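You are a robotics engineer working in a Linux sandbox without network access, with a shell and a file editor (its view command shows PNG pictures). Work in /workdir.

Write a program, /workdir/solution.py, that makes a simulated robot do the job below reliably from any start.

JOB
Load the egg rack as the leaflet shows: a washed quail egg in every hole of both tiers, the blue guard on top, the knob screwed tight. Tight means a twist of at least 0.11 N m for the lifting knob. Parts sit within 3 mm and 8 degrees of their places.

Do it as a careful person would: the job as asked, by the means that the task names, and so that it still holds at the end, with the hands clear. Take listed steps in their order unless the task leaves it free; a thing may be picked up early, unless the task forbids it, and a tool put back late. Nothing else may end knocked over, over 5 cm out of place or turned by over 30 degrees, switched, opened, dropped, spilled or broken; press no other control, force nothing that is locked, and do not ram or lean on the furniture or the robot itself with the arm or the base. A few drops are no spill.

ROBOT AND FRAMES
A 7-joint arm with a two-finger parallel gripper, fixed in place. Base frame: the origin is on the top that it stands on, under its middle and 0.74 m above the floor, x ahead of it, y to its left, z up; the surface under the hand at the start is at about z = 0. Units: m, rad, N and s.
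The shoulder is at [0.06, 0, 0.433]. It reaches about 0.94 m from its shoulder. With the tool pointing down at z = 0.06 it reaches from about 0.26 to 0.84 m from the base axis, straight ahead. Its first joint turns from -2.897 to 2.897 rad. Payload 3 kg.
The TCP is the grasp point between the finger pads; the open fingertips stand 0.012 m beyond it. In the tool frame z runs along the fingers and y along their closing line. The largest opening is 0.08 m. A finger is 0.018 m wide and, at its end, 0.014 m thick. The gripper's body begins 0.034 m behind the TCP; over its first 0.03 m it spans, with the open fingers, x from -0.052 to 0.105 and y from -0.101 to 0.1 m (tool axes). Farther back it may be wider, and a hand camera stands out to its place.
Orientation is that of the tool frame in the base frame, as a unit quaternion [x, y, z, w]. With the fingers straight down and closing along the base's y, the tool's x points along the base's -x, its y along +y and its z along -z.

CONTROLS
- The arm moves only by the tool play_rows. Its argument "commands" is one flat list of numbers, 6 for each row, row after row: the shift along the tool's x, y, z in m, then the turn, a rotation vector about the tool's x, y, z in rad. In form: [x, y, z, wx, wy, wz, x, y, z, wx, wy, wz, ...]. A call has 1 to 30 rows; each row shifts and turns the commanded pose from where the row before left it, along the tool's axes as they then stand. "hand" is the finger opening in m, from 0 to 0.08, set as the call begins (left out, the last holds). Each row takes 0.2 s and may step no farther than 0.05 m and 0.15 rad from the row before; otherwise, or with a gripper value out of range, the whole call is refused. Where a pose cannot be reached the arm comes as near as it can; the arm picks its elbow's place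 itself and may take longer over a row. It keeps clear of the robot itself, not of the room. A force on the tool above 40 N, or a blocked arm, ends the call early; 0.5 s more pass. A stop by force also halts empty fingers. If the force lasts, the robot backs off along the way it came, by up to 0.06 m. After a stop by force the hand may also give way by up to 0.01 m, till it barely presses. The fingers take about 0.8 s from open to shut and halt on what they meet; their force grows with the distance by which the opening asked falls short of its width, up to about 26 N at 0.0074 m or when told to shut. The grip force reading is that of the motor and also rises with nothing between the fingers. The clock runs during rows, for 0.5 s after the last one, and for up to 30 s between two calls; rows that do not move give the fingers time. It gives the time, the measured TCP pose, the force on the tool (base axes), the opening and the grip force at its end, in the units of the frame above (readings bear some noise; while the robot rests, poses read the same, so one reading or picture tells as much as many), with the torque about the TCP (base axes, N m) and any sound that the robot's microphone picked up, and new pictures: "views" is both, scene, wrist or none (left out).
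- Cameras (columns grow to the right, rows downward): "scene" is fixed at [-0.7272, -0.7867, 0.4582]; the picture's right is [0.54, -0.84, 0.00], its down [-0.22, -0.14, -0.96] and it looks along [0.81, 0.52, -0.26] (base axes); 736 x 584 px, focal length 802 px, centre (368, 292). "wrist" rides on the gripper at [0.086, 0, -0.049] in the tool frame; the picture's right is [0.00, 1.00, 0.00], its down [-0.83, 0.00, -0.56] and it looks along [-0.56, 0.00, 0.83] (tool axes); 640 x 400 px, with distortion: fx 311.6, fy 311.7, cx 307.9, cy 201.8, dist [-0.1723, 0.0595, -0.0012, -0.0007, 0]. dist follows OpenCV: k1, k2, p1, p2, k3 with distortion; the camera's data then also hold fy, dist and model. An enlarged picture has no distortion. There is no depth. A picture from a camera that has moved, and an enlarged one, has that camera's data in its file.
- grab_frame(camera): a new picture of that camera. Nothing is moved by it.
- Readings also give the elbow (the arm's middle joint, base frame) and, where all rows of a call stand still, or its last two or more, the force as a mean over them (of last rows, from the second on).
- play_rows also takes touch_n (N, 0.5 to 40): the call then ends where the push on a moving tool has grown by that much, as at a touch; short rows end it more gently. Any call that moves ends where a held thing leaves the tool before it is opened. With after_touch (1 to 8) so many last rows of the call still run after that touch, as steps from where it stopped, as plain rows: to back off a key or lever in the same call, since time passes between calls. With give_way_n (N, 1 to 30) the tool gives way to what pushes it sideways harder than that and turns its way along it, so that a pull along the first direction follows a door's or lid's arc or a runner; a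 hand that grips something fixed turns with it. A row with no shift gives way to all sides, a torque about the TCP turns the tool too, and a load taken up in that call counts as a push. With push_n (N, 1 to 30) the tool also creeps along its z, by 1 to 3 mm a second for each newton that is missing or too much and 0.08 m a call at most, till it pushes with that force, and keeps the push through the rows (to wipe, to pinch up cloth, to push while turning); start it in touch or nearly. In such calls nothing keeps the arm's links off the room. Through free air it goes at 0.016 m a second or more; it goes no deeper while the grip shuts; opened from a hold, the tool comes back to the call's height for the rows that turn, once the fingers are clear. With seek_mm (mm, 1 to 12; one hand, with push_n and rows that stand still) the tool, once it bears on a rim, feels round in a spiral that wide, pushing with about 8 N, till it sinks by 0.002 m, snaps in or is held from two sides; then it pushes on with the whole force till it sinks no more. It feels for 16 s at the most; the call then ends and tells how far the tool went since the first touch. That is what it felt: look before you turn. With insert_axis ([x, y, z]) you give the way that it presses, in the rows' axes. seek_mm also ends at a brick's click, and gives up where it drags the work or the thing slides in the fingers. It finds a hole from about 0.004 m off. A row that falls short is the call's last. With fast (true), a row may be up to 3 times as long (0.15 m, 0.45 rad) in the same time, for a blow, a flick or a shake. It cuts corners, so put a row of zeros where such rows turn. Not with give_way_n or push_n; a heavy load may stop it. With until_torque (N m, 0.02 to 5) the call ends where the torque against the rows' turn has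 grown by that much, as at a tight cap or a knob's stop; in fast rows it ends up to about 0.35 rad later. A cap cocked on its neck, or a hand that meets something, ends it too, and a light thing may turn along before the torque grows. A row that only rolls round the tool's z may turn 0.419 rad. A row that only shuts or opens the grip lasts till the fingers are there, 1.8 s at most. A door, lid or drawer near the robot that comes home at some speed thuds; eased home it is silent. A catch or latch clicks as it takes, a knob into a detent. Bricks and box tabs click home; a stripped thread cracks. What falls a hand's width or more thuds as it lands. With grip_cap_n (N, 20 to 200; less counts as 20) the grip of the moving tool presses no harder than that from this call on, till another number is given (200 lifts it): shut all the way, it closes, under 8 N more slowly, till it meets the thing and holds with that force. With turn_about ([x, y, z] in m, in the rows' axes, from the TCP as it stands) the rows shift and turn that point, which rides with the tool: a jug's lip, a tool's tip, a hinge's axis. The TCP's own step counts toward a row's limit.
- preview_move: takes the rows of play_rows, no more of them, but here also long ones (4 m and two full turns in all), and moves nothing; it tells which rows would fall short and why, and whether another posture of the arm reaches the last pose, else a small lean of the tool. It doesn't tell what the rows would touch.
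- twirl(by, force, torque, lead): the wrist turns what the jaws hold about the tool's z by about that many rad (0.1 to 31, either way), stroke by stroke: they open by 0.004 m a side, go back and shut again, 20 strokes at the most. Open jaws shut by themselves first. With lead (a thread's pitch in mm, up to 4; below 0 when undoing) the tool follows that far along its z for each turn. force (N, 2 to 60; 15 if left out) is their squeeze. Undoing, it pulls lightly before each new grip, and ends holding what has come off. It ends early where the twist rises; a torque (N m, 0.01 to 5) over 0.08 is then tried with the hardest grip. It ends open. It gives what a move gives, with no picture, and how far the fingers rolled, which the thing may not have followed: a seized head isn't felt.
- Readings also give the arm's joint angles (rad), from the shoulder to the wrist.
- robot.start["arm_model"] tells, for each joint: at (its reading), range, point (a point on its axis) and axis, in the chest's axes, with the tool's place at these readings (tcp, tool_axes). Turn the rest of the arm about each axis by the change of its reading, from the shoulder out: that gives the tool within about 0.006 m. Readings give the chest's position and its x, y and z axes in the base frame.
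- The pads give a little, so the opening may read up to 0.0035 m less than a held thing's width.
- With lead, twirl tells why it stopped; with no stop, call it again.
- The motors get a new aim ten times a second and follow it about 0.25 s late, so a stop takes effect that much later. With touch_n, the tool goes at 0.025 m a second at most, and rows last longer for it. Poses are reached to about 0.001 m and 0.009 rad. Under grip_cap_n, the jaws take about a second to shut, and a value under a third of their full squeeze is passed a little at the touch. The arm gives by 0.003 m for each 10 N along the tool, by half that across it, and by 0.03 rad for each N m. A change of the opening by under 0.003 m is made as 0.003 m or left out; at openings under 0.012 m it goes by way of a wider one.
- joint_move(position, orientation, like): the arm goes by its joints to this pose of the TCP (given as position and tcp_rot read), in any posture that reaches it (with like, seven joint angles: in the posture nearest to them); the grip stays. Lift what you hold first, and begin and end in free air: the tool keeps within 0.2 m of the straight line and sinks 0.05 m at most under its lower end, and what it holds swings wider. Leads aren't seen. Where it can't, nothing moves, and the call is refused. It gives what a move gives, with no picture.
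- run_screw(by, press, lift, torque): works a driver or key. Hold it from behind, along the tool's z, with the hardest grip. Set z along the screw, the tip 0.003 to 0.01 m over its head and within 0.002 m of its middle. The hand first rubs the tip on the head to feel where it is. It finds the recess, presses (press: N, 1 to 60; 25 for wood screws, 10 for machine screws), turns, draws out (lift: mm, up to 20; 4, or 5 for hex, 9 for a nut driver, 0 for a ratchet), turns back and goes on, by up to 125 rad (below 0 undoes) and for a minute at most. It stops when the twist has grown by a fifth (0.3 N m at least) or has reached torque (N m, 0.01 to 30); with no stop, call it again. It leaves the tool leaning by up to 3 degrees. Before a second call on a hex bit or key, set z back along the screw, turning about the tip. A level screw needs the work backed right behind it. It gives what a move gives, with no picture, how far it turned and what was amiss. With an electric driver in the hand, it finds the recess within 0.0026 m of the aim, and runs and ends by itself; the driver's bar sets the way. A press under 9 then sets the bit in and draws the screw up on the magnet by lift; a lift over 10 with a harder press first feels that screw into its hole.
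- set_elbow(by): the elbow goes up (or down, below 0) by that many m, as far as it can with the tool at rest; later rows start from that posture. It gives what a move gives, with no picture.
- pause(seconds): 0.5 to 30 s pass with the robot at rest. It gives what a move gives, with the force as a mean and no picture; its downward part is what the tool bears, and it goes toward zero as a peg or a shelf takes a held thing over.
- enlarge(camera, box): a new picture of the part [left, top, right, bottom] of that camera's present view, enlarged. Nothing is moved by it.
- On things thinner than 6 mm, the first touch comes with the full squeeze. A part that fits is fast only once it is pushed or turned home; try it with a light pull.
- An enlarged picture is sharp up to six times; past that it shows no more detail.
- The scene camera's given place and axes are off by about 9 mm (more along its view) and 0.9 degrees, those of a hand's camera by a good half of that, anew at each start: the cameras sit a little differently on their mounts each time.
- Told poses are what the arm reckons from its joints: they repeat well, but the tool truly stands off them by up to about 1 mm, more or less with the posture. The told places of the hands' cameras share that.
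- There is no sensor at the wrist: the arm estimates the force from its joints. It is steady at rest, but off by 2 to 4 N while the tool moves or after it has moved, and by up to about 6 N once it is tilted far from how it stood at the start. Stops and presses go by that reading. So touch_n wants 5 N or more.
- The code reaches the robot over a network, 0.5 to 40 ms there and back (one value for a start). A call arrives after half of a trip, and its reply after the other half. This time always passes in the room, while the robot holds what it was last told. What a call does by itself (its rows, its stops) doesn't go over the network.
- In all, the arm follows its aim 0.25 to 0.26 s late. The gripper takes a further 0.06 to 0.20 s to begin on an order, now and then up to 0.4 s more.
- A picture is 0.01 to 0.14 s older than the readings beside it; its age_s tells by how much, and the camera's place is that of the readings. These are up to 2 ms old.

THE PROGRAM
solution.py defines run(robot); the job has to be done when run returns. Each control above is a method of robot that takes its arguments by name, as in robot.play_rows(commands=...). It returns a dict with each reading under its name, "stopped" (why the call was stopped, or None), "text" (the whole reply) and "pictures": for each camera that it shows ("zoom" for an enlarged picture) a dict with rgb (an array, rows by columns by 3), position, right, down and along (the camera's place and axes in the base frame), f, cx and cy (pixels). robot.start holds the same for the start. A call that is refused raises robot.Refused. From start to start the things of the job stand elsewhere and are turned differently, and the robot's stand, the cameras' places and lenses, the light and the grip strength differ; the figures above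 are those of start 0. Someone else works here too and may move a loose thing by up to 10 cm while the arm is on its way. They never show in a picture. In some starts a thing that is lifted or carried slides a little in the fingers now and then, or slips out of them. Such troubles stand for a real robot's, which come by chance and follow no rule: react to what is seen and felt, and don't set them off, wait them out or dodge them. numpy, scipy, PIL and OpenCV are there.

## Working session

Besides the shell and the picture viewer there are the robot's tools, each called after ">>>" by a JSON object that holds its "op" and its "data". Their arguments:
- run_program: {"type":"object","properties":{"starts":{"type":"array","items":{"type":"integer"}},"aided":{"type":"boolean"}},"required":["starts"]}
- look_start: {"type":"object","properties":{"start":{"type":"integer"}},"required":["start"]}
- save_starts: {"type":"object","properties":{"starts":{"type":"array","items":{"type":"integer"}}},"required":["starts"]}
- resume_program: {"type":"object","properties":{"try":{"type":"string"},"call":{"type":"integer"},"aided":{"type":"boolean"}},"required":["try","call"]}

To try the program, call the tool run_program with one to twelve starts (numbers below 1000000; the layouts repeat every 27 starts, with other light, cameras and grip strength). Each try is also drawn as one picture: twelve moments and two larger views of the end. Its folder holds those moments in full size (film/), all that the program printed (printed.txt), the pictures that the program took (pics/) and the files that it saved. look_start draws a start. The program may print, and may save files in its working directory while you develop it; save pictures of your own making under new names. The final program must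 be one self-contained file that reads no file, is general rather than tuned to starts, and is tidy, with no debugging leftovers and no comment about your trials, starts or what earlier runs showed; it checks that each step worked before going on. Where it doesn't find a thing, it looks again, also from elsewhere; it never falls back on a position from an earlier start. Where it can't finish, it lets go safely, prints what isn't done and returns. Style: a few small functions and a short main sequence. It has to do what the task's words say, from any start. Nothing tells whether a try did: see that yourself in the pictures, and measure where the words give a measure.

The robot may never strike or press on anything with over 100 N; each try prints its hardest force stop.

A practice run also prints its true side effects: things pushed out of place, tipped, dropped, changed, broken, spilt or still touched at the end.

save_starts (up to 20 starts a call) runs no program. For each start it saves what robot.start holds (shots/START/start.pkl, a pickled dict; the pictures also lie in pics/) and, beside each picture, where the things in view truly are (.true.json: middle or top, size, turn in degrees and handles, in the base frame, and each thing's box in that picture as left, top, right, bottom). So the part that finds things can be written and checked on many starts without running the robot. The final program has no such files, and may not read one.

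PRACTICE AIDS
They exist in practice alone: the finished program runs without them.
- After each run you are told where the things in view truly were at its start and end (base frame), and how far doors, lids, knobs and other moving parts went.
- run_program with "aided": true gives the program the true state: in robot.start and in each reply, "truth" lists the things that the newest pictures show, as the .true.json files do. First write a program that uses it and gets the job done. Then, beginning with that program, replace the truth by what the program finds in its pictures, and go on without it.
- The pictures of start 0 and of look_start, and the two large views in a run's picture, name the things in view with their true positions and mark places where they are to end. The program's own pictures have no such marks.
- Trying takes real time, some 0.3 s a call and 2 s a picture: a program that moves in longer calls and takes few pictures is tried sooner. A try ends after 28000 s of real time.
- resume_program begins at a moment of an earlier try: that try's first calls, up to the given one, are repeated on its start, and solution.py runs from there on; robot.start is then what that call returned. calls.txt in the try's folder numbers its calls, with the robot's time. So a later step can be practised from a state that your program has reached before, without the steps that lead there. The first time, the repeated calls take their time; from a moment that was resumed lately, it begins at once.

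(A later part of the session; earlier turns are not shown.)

>>> {"op": "resume_program", "data": {"try": "088_start376", "call": 700, "aided": true}}

```text
start 376: the program ran to its end; ended at 995 s after 9 calls; force stops 0; side effects: none; picture: runs/090_start376/film.png
truly, at the start (base frame, m): egg rack foot middle [0.36, 0.132, 0.067], turned 104.0 degrees; egg tier middle [0.231, -0.066, 0.027], turned -90.0 degrees; washed quail egg middle [0.218, 0.428, 0.03], turned -92.0 degrees; washed quail egg middle [0.216, 0.377, 0.03], turned -2.0 degrees; washed quail egg middle [0.215, 0.325, 0.03], turned 88.0 degrees; washed quail egg middle [0.214, 0.273, 0.03], turned 178.0 degrees; washed quail egg middle [0.27, 0.427, 0.03], turned -92.0 degrees; washed quail egg middle [0.268, 0.375, 0.03], turned -2.0 degrees; egg tier middle [0.231, -0.226, 0.027], turned -90.0 degrees; washed quail egg middle [0.267, 0.323, 0.03], turned 88.0 degrees; washed quail egg middle [0.266, 0.271, 0.03], turned 178.0 degrees; washed quail egg middle [0.322, 0.426, 0.03], turned -92.0 degrees; washed quail egg middle [0.32, 0.374, 0.03], turned -2.0 degrees; washed quail egg middle [0.319, 0.322, 0.03], turned 88.0 degrees; washed quail egg middle [0.318, 0.27, 0.03], turned 178.0 degrees; orange spacer middle [0.351, -0.289, 0.018], turned 140.0 degrees
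truly, at the end (base frame, m): egg rack foot middle [0.345, 0.153, 0.067], turned 103.0 degrees; egg tier middle [0.345, 0.153, 0.089], turned 42.0 degrees; washed quail egg middle [0.302, 0.168, 0.036], turned 71.0 degrees; washed quail egg middle [0.38, 0.184, 0.035], turned -8.0 degrees; washed quail egg middle [0.311, 0.122, 0.084], turned -14.0 degrees; washed quail egg middle [0.311, 0.123, 0.035], turned 35.0 degrees; egg tier middle [0.345, 0.154, 0.041], turned 41.0 degrees; washed quail egg middle [0.336, 0.199, 0.036], turned 96.0 degrees; washed quail egg middle [0.302, 0.167, 0.085], turned 106.0 degrees; washed quail egg middle [0.335, 0.198, 0.085], turned -23.0 degrees; washed quail egg middle [0.379, 0.185, 0.084], turned -14.0 degrees; blue egg guard middle [0.345, 0.153, 0.114], turned -18.0 degrees; lifting knob middle [0.345, 0.153, 0.137], turned 158.0 degrees; green egg board middle [0.272, 0.349, 0.016], turned -92.0 degrees
eggs seen 12 tilts [3, 2, 1, 4, 0, 1, 4, 4, 1, 0, 1, 1] radius mm [45.1, 46.9]
others {('blue egg gua', 0.114, 0), ('lifting knob', 0.137, 0), ('egg tier', 0.041, 0), ('egg tier', 0.089, 0)}
```

>>> {"op": "resume_program", "data": {"try": "088_start375", "call": 789, "aided": true}}

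```text
start 375: the program ran to its end; ended at 1093 s after 7 calls; force stops 0; side effects: none; picture: runs/091_start375/film.png
truly, at the start (base frame, m): egg rack foot middle [0.302, 0.219, 0.067], turned 96.0 degrees; egg tier middle [0.246, 0.03, 0.027], turned -87.0 degrees; washed quail egg middle [0.214, 0.528, 0.03], turned -90.0 degrees; washed quail egg middle [0.214, 0.476, 0.03], turned 0.0 degrees; washed quail egg middle [0.214, 0.424, 0.03], turned 90.0 degrees; washed quail egg middle [0.214, 0.372, 0.03], turned 180.0 degrees; washed quail egg middle [0.266, 0.528, 0.03], turned -90.0 degrees; washed quail egg middle [0.266, 0.476, 0.03], turned 0.0 degrees; egg tier middle [0.255, -0.13, 0.027], turned -87.0 degrees; washed quail egg middle [0.266, 0.424, 0.03], turned 90.0 degrees; washed quail egg middle [0.266, 0.372, 0.03], turned 180.0 degrees; washed quail egg middle [0.318, 0.528, 0.03], turned -90.0 degrees; washed quail egg middle [0.318, 0.476, 0.03], turned 0.0 degrees; washed quail egg middle [0.318, 0.424, 0.03], turned 90.0 degrees; washed quail egg middle [0.318, 0.372, 0.03], turned 180.0 degrees; orange spacer middle [0.371, -0.148, 0.018], turned 180.0 degrees
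truly, at the end (base frame, m): egg rack foot middle [0.301, 0.218, 0.067], turned 97.0 degrees; egg tier middle [0.301, 0.218, 0.089], turned -85.0 degrees; washed quail egg middle [0.263, 0.192, 0.084], turned 135.0 degrees; washed quail egg middle [0.296, 0.264, 0.035], turned -31.0 degrees; washed quail egg middle [0.259, 0.236, 0.035], turned 150.0 degrees; washed quail egg middle [0.307, 0.173, 0.035], turned 63.0 degrees; washed quail egg middle [0.305, 0.172, 0.084], turned 83.0 degrees; washed quail egg middle [0.344, 0.2, 0.035], turned -28.0 degrees; egg tier middle [0.301, 0.218, 0.041], turned -23.0 degrees; washed quail egg middle [0.338, 0.246, 0.035], turned -116.0 degrees; washed quail egg middle [0.265, 0.19, 0.036], turned -55.0 degrees; washed quail egg middle [0.26, 0.237, 0.085], turned -33.0 degrees; washed quail egg middle [0.343, 0.199, 0.085], turned 19.0 degrees; washed quail egg middle [0.297, 0.264, 0.084], turned 135.0 degrees; washed quail egg middle [0.339, 0.244, 0.085], turned -121.0 degrees; blue egg guard middle [0.301, 0.218, 0.114], turned -24.0 degrees
eggs seen 12 tilts [1, 1, 4, 1, 0, 1, 3, 6, 0, 0, 4, 2] radius mm [45.2, 46.6]
others {('egg tier', 0.041, 0), ('lifting knob', 0.137, 0), ('egg tier', 0.089, 0), ('blue egg gua', 0.114, 0)}
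```

>>> {"op": "resume_program", "data": {"try": "088_start374", "call": 910, "aided": true}}

```text
start 374: the program ran to its end; ended at 1196 s after 7 calls; force stops 0; side effects: none; picture: runs/092_start374/film.png
truly, at the start (base frame, m): egg rack foot middle [0.457, -0.075, 0.067], turned 24.0 degrees; egg tier middle [0.568, -0.251, 0.027], turned -47.0 degrees; washed quail egg middle [0.202, 0.1, 0.03], turned -45.0 degrees; washed quail egg middle [0.239, 0.064, 0.03], turned 45.0 degrees; washed quail egg middle [0.276, 0.027, 0.03], turned 135.0 degrees; washed quail egg middle [0.312, -0.01, 0.03], turned -135.0 degrees; washed quail egg middle [0.239, 0.137, 0.03], turned -45.0 degrees; washed quail egg middle [0.276, 0.101, 0.03], turned 45.0 degrees; egg tier middle [0.677, -0.369, 0.027], turned -47.0 degrees; washed quail egg middle [0.312, 0.064, 0.03], turned 135.0 degrees; washed quail egg middle [0.349, 0.027, 0.03], turned -135.0 degrees; washed quail egg middle [0.276, 0.174, 0.03], turned -45.0 degrees; washed quail egg middle [0.313, 0.137, 0.03], turned 45.0 degrees; washed quail egg middle [0.349, 0.1, 0.03], turned 135.0 degrees; washed quail egg middle [0.386, 0.064, 0.03], turned -135.0 degrees; orange spacer middle [0.764, -0.22, 0.018], turned 69.0 degrees
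truly, at the end (base frame, m): egg rack foot middle [0.458, -0.075, 0.067], turned 24.0 degrees; egg tier middle [0.458, -0.075, 0.041], turned 25.0 degrees; washed quail egg middle [0.495, -0.101, 0.085], turned -5.0 degrees; washed quail egg middle [0.453, -0.121, 0.084], turned -105.0 degrees; washed quail egg middle [0.416, -0.094, 0.084], turned -58.0 degrees; egg tier middle [0.457, -0.075, 0.089], turned -95.0 degrees; washed quail egg middle [0.417, -0.094, 0.036], turned 86.0 degrees; washed quail egg middle [0.496, -0.101, 0.036], turned 67.0 degrees; washed quail egg middle [0.454, -0.121, 0.036], turned -176.0 degrees; blue egg guard middle [0.458, -0.075, 0.114], turned -36.0 degrees; lifting knob middle [0.458, -0.075, 0.137], turned 19.0 degrees
eggs seen 12 tilts [1, 3, 4, 4, 4, 1, 3, 2, 1, 1, 0, 5] radius mm [45.2, 46.6]
others {('orange space', 0.065, 0), ('egg tier', 0.089, 0), ('lifting knob', 0.137, 0), ('blue egg gua', 0.114, 0), ('egg tier', 0.041, 0)}
```

>>> {"op": "resume_program", "data": {"try": "088_start373", "call": 828, "aided": true}}

```text
start 373: the program ran to its end; ended at 1131 s after 7 calls; force stops 0; side effects: none; picture: runs/093_start373/film.png
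truly, at the start (base frame, m): egg rack foot middle [0.351, 0.077, 0.067], turned -65.0 degrees; egg tier middle [0.256, -0.115, 0.027], turned -90.0 degrees; washed quail egg middle [0.214, 0.378, 0.03], turned -90.0 degrees; washed quail egg middle [0.214, 0.326, 0.03], turned 0.0 degrees; washed quail egg middle [0.214, 0.274, 0.03], turned 90.0 degrees; washed quail egg middle [0.214, 0.222, 0.03], turned 180.0 degrees; washed quail egg middle [0.266, 0.378, 0.03], turned -90.0 degrees; washed quail egg middle [0.266, 0.326, 0.03], turned 0.0 degrees; egg tier middle [0.256, -0.275, 0.027], turned -90.0 degrees; washed quail egg middle [0.266, 0.274, 0.03], turned 90.0 degrees; washed quail egg middle [0.266, 0.222, 0.03], turned 180.0 degrees; washed quail egg middle [0.318, 0.378, 0.03], turned -90.0 degrees; washed quail egg middle [0.318, 0.326, 0.03], turned 0.0 degrees; washed quail egg middle [0.318, 0.274, 0.03], turned 90.0 degrees; washed quail egg middle [0.318, 0.222, 0.03], turned 180.0 degrees; orange spacer middle [0.357, -0.339, 0.018], turned -9.0 degrees
truly, at the end (base frame, m): egg rack foot middle [0.36, 0.1, 0.067], turned -67.0 degrees; egg tier middle [0.36, 0.1, 0.041], turned 53.0 degrees; washed quail egg middle [0.333, 0.063, 0.036], turned 98.0 degrees; washed quail egg middle [0.342, 0.142, 0.036], turned 20.0 degrees; washed quail egg middle [0.333, 0.063, 0.084], turned -95.0 degrees; washed quail egg middle [0.405, 0.095, 0.084], turned 179.0 degrees; washed quail egg middle [0.315, 0.106, 0.036], turned -5.0 degrees; washed quail egg middle [0.378, 0.058, 0.036], turned -50.0 degrees; egg tier middle [0.36, 0.1, 0.089], turned -126.0 degrees; washed quail egg middle [0.314, 0.105, 0.084], turned -177.0 degrees; washed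 quail egg middle [0.378, 0.058, 0.084], turned 179.0 degrees; washed quail egg middle [0.406, 0.095, 0.035], turned -2.0 degrees; washed quail egg middle [0.341, 0.142, 0.085], turned 126.0 degrees; washed quail egg middle [0.387, 0.138, 0.085], turned 14.0 degrees; blue egg guard middle [0.359, 0.1, 0.114], turned -67.0 degrees; lifting knob middle [0.36, 0.1, 0.137], turned -55.0 degrees
eggs seen 12 tilts [3, 2, 1, 3, 1, 1, 1, 1, 4, 2, 1, 4] radius mm [45.3, 46.6]
others {('egg tier', 0.041, 0), ('blue egg gua', 0.114, 0), ('egg tier', 0.089, 0), ('lifting knob', 0.137, 0)}
```

>>> {"op": "resume_program", "data": {"try": "088_start372", "call": 949, "aided": true}}

```text
start 372: the program ran to its end; ended at 1246 s after 5 calls; force stops 0; side effects: none; picture: runs/094_start372/film.png
truly, at the start (base frame, m): egg rack foot middle [0.327, 0.331, 0.067], turned 162.0 degrees; egg tier middle [0.256, 0.127, 0.027], turned -90.0 degrees; washed quail egg middle [0.214, 0.642, 0.03], turned -91.0 degrees; washed quail egg middle [0.213, 0.59, 0.03], turned -1.0 degrees; washed quail egg middle [0.212, 0.538, 0.03], turned 89.0 degrees; washed quail egg middle [0.211, 0.486, 0.03], turned 179.0 degrees; washed quail egg middle [0.266, 0.641, 0.03], turned -91.0 degrees; washed quail egg middle [0.265, 0.589, 0.03], turned -1.0 degrees; egg tier middle [0.256, -0.033, 0.027], turned -90.0 degrees; washed quail egg middle [0.264, 0.537, 0.03], turned 89.0 degrees; washed quail egg middle [0.263, 0.485, 0.03], turned 179.0 degrees; washed quail egg middle [0.318, 0.64, 0.03], turned -91.0 degrees; washed quail egg middle [0.317, 0.588, 0.03], turned -1.0 degrees; washed quail egg middle [0.316, 0.536, 0.03], turned 89.0 degrees; washed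 quail egg middle [0.315, 0.484, 0.03], turned 179.0 degrees; orange spacer middle [0.413, -0.012, 0.018], turned 109.0 degrees
truly, at the end (base frame, m): egg rack foot middle [0.327, 0.332, 0.067], turned 161.0 degrees; egg tier middle [0.327, 0.332, 0.041], turned -79.0 degrees; washed quail egg middle [0.292, 0.301, 0.085], turned -88.0 degrees; washed quail egg middle [0.361, 0.362, 0.036], turned -10.0 degrees; washed quail egg middle [0.292, 0.301, 0.036], turned -140.0 degrees; washed quail egg middle [0.318, 0.377, 0.036], turned 14.0 degrees; egg tier middle [0.326, 0.332, 0.089], turned -19.0 degrees; washed quail egg middle [0.283, 0.346, 0.036], turned -99.0 degrees; washed quail egg middle [0.318, 0.377, 0.085], turned 91.0 degrees; washed quail egg middle [0.283, 0.346, 0.084], turned -121.0 degrees; washed quail egg middle [0.361, 0.362, 0.085], turned 73.0 degrees; blue egg guard middle [0.326, 0.332, 0.114], turned -79.0 degrees; lifting knob middle [0.327, 0.332, 0.137], turned 126.0 degrees; green egg board middle [0.268, 0.561, 0.016], turned -91.0 degrees
eggs seen 12 tilts [3, 4, 1, 4, 3, 1, 3, 9, 1, 3, 0, 4] radius mm [45.3, 46.8]
others {('blue egg gua', 0.114, 0), ('egg tier', 0.089, 0), ('lifting knob', 0.137, 0), ('orange space', 0.065, 0), ('egg tier', 0.041, 0)}
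```

>>> {"op": "resume_program", "data": {"try": "088_start371", "call": 771, "aided": true}}

```text
start 371: the program ran to its end; ended at 1071 s after 5 calls; force stops 0; side effects: none; picture: runs/095_start371/film.png
truly, at the start (base frame, m): egg rack foot middle [0.312, 0.128, 0.067], turned -99.0 degrees; egg tier middle [0.226, -0.08, 0.027], turned -85.0 degrees; washed quail egg middle [0.214, 0.428, 0.03], turned -90.0 degrees; washed quail egg middle [0.214, 0.376, 0.03], turned 0.0 degrees; washed quail egg middle [0.214, 0.324, 0.03], turned 90.0 degrees; washed quail egg middle [0.214, 0.272, 0.03], turned 180.0 degrees; washed quail egg middle [0.266, 0.428, 0.03], turned -90.0 degrees; washed quail egg middle [0.266, 0.376, 0.03], turned 0.0 degrees; egg tier middle [0.241, -0.239, 0.027], turned -85.0 degrees; washed quail egg middle [0.266, 0.324, 0.03], turned 90.0 degrees; washed quail egg middle [0.266, 0.272, 0.03], turned 180.0 degrees; washed quail egg middle [0.318, 0.428, 0.03], turned -90.0 degrees; washed quail egg middle [0.318, 0.376, 0.03], turned 0.0 degrees; washed quail egg middle [0.318, 0.324, 0.03], turned 90.0 degrees; washed quail egg middle [0.318, 0.272, 0.03], turned 180.0 degrees; orange spacer middle [0.393, -0.169, 0.018], turned -86.0 degrees
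truly, at the end (base frame, m): egg rack foot middle [0.342, 0.146, 0.067], turned -99.0 degrees; egg tier middle [0.342, 0.146, 0.089], turned -43.0 degrees; washed quail egg middle [0.378, 0.117, 0.036], turned -118.0 degrees; washed quail egg middle [0.349, 0.191, 0.035], turned -15.0 degrees; washed quail egg middle [0.335, 0.1, 0.036], turned -41.0 degrees; washed quail egg middle [0.332, 0.101, 0.084], turned 41.0 degrees; washed quail egg middle [0.298, 0.132, 0.085], turned -151.0 degrees; egg tier middle [0.342, 0.146, 0.041], turned -99.0 degrees; washed quail egg middle [0.299, 0.129, 0.035], turned -62.0 degrees; washed quail egg middle [0.306, 0.174, 0.036], turned -132.0 degrees; washed quail egg middle [0.376, 0.114, 0.084], turned -135.0 degrees; washed quail egg middle [0.353, 0.19, 0.084], turned -1.0 degrees; washed quail egg middle [0.308, 0.177, 0.084], turned 131.0 degrees; blue egg guard middle [0.342, 0.146, 0.114], turned -100.0 degrees; lifting knob middle [0.342, 0.146, 0.137], turned -130.0 degrees; green egg board middle [0.27, 0.351, 0.016], turned -90.0 degrees
eggs seen 12 tilts [4, 1, 0, 1, 3, 1, 0, 1, 2, 2, 2, 2] radius mm [45.4, 46.7]
others {('egg tier', 0.041, 0), ('egg tier', 0.089, 0), ('lifting knob', 0.137, 0), ('blue egg gua', 0.114, 0)}
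```

>>> {"op": "resume_program", "data": {"try": "088_start370", "call": 866, "aided": true}}

```text
start 370: the program ran to its end; ended at 1181 s after 7 calls; force stops 0; side effects: none; picture: runs/096_start370/film.png
truly, at the start (base frame, m): egg rack foot middle [0.332, 0.316, 0.067], turned -79.0 degrees; egg tier middle [0.254, 0.141, 0.027], turned -91.0 degrees; washed quail egg middle [0.214, 0.628, 0.03], turned -90.0 degrees; washed quail egg middle [0.214, 0.576, 0.03], turned 0.0 degrees; washed quail egg middle [0.214, 0.524, 0.03], turned 90.0 degrees; washed quail egg middle [0.214, 0.472, 0.03], turned 180.0 degrees; washed quail egg middle [0.266, 0.628, 0.03], turned -90.0 degrees; washed quail egg middle [0.266, 0.576, 0.03], turned 0.0 degrees; egg tier middle [0.251, -0.019, 0.027], turned -91.0 degrees; washed quail egg middle [0.266, 0.524, 0.03], turned 90.0 degrees; washed quail egg middle [0.266, 0.472, 0.03], turned 180.0 degrees; washed quail egg middle [0.318, 0.628, 0.03], turned -90.0 degrees; washed quail egg middle [0.318, 0.576, 0.03], turned 0.0 degrees; washed quail egg middle [0.318, 0.524, 0.03], turned 90.0 degrees; washed quail egg middle [0.318, 0.472, 0.03], turned 180.0 degrees; orange spacer middle [0.354, -0.002, 0.018], turned 103.0 degrees
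truly, at the end (base frame, m): egg rack foot middle [0.332, 0.316, 0.067], turned -81.0 degrees; egg tier middle [0.332, 0.316, 0.089], turned -23.0 degrees; washed quail egg middle [0.337, 0.27, 0.085], turned -38.0 degrees; washed quail egg middle [0.368, 0.345, 0.036], turned -8.0 degrees; washed quail egg middle [0.296, 0.287, 0.035], turned -137.0 degrees; washed quail egg middle [0.339, 0.271, 0.036], turned -5.0 degrees; washed quail egg middle [0.295, 0.288, 0.084], turned -33.0 degrees; washed quail egg middle [0.325, 0.362, 0.035], turned 3.0 degrees; egg tier middle [0.332, 0.316, 0.041], turned -81.0 degrees; washed quail egg middle [0.375, 0.3, 0.035], turned -2.0 degrees; washed quail egg middle [0.289, 0.332, 0.036], turned -108.0 degrees; washed quail egg middle [0.326, 0.362, 0.085], turned -1.0 degrees; washed quail egg middle [0.374, 0.298, 0.084], turned -163.0 degrees; washed quail egg middle [0.289, 0.334, 0.084], turned -165.0 degrees; washed quail egg middle [0.368, 0.344, 0.085], turned 179.0 degrees; blue egg guard middle [0.332, 0.316, 0.114], turned -81.0 degrees
eggs seen 12 tilts [4, 1, 3, 1, 3, 1, 6, 1, 5, 4, 2, 3] radius mm [45.5, 46.6]
others {('egg tier', 0.041, 0), ('egg tier', 0.089, 0), ('blue egg gua', 0.114, 0), ('lifting knob', 0.137, 0)}
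```

>>> {"op": "resume_program", "data": {"try": "088_start369", "call": 840, "aided": true}}

```text
start 369: the program ran to its end; ended at 1146 s after 7 calls; force stops 0; side effects: none; picture: runs/097_start369/film.png
truly, at the start (base frame, m): egg rack foot middle [0.391, 0.221, 0.067], turned -108.0 degrees; egg tier middle [0.255, 0.033, 0.027], turned -94.0 degrees; washed quail egg middle [0.212, 0.534, 0.03], turned -90.0 degrees; washed quail egg middle [0.213, 0.482, 0.03], turned 0.0 degrees; washed quail egg middle [0.213, 0.43, 0.03], turned 90.0 degrees; washed quail egg middle [0.214, 0.378, 0.03], turned -180.0 degrees; washed quail egg middle [0.264, 0.535, 0.03], turned -90.0 degrees; washed quail egg middle [0.265, 0.483, 0.03], turned 0.0 degrees; egg tier middle [0.243, -0.126, 0.027], turned -94.0 degrees; washed quail egg middle [0.265, 0.431, 0.03], turned 90.0 degrees; washed quail egg middle [0.266, 0.379, 0.03], turned -180.0 degrees; washed quail egg middle [0.316, 0.535, 0.03], turned -90.0 degrees; washed quail egg middle [0.317, 0.483, 0.03], turned 0.0 degrees; washed quail egg middle [0.317, 0.431, 0.03], turned 90.0 degrees; washed quail egg middle [0.318, 0.379, 0.03], turned -180.0 degrees; orange spacer middle [0.342, -0.104, 0.018], turned -87.0 degrees
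truly, at the end (base frame, m): egg rack foot middle [0.388, 0.223, 0.067], turned -108.0 degrees; egg tier middle [0.388, 0.223, 0.089], turned -50.0 degrees; washed quail egg middle [0.373, 0.179, 0.035], turned 135.0 degrees; washed quail egg middle [0.433, 0.232, 0.035], turned -41.0 degrees; washed quail egg middle [0.372, 0.18, 0.085], turned -30.0 degrees; washed quail egg middle [0.418, 0.189, 0.036], turned 101.0 degrees; washed quail egg middle [0.343, 0.214, 0.035], turned 5.0 degrees; washed quail egg middle [0.403, 0.266, 0.036], turned -9.0 degrees; egg tier middle [0.388, 0.223, 0.041], turned 11.0 degrees; washed quail egg middle [0.342, 0.214, 0.084], turned -98.0 degrees; washed quail egg middle [0.358, 0.257, 0.036], turned -58.0 degrees; washed quail egg middle [0.433, 0.231, 0.085], turned -84.0 degrees; washed quail egg middle [0.403, 0.266, 0.085], turned 21.0 degrees; washed quail egg middle [0.417, 0.188, 0.084], turned 81.0 degrees; washed quail egg middle [0.358, 0.258, 0.084], turned -102.0 degrees; blue egg guard middle [0.388, 0.223, 0.114], turned -170.0 degrees
eggs seen 12 tilts [1, 3, 1, 3, 3, 0, 7, 1, 3, 3, 2, 0] radius mm [45.3, 46.9]
others {('lifting knob', 0.137, 0), ('egg tier', 0.041, 0), ('blue egg gua', 0.114, 0), ('egg tier', 0.089, 0)}
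```

>>> {"op": "resume_program", "data": {"try": "088_start368", "call": 912, "aided": true}}

```text
start 368: the program ran to its end; ended at 1242 s after 7 calls; force stops 0; side effects: none; picture: runs/098_start368/film.png
truly, at the start (base frame, m): egg rack foot middle [0.371, 0.075, 0.067], turned -72.0 degrees; egg tier middle [0.244, -0.125, 0.027], turned -92.0 degrees; washed quail egg middle [0.214, 0.378, 0.03], turned -90.0 degrees; washed quail egg middle [0.214, 0.326, 0.03], turned 0.0 degrees; washed quail egg middle [0.214, 0.274, 0.03], turned 90.0 degrees; washed quail egg middle [0.214, 0.222, 0.03], turned 180.0 degrees; washed quail egg middle [0.266, 0.378, 0.03], turned -90.0 degrees; washed quail egg middle [0.266, 0.326, 0.03], turned 0.0 degrees; egg tier middle [0.239, -0.285, 0.027], turned -92.0 degrees; washed quail egg middle [0.266, 0.274, 0.03], turned 90.0 degrees; washed quail egg middle [0.266, 0.222, 0.03], turned 180.0 degrees; washed quail egg middle [0.318, 0.378, 0.03], turned -90.0 degrees; washed quail egg middle [0.318, 0.326, 0.03], turned 0.0 degrees; washed quail egg middle [0.318, 0.274, 0.03], turned 90.0 degrees; washed quail egg middle [0.318, 0.222, 0.03], turned 180.0 degrees; orange spacer middle [0.38, -0.251, 0.018], turned -92.0 degrees
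truly, at the end (base frame, m): egg rack foot middle [0.371, 0.075, 0.067], turned -72.0 degrees; egg tier middle [0.371, 0.075, 0.089], turned -13.0 degrees; washed quail egg middle [0.34, 0.041, 0.035], turned 113.0 degrees; washed quail egg middle [0.385, 0.031, 0.036], turned -90.0 degrees; washed quail egg middle [0.34, 0.041, 0.084], turned -72.0 degrees; washed quail egg middle [0.416, 0.065, 0.085], turned 121.0 degrees; washed quail egg middle [0.326, 0.085, 0.035], turned -16.0 degrees; washed quail egg middle [0.357, 0.119, 0.035], turned 22.0 degrees; egg tier middle [0.371, 0.075, 0.041], turned -12.0 degrees; washed quail egg middle [0.402, 0.109, 0.036], turned 32.0 degrees; washed quail egg middle [0.326, 0.085, 0.084], turned -107.0 degrees; washed quail egg middle [0.402, 0.109, 0.085], turned -92.0 degrees; washed quail egg middle [0.385, 0.031, 0.084], turned -24.0 degrees; washed quail egg middle [0.416, 0.065, 0.036], turned 110.0 degrees; washed quail egg middle [0.357, 0.119, 0.085], turned -148.0 degrees; blue egg guard middle [0.371, 0.075, 0.114], turned -72.0 degrees
eggs seen 12 tilts [4, 1, 4, 1, 1, 1, 1, 1, 3, 1, 0, 3] radius mm [46.0, 46.2]
others {('egg tier', 0.041, 0), ('orange space', 0.065, 0), ('blue egg gua', 0.114, 0), ('lifting knob', 0.137, 0), ('egg tier', 0.089, 0)}
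```

```bash
cd /workdir && cp dev/final_e.py solution.py && cmp solution.py runs/088_start377/solution.py && echo same && wc -l solution.py src/*.py && ls runs | tail -30
```

```text
same
  1706 solution.py
    88 src/a_head.py
   257 src/b_shapes.py
   313 src/c_vision.py
   271 src/d_arm.py
   312 src/e_cell.py
   511 src/f_job.py
    45 src/z_debug.py
  3503 total
087_start1010
087_start1037
087_start1064
087_start1091
087_start1118
087_start1145
087_start1172
087_start362
088_start362
088_start367
088_start368
088_start369
088_start370
088_start371
088_start372
088_start373
088_start374
088_start375
088_start376
088_start377
089_start377
090_start376
091_start375
092_start374
093_start373
094_start372
095_start371
096_start370
097_start369
098_start368
```

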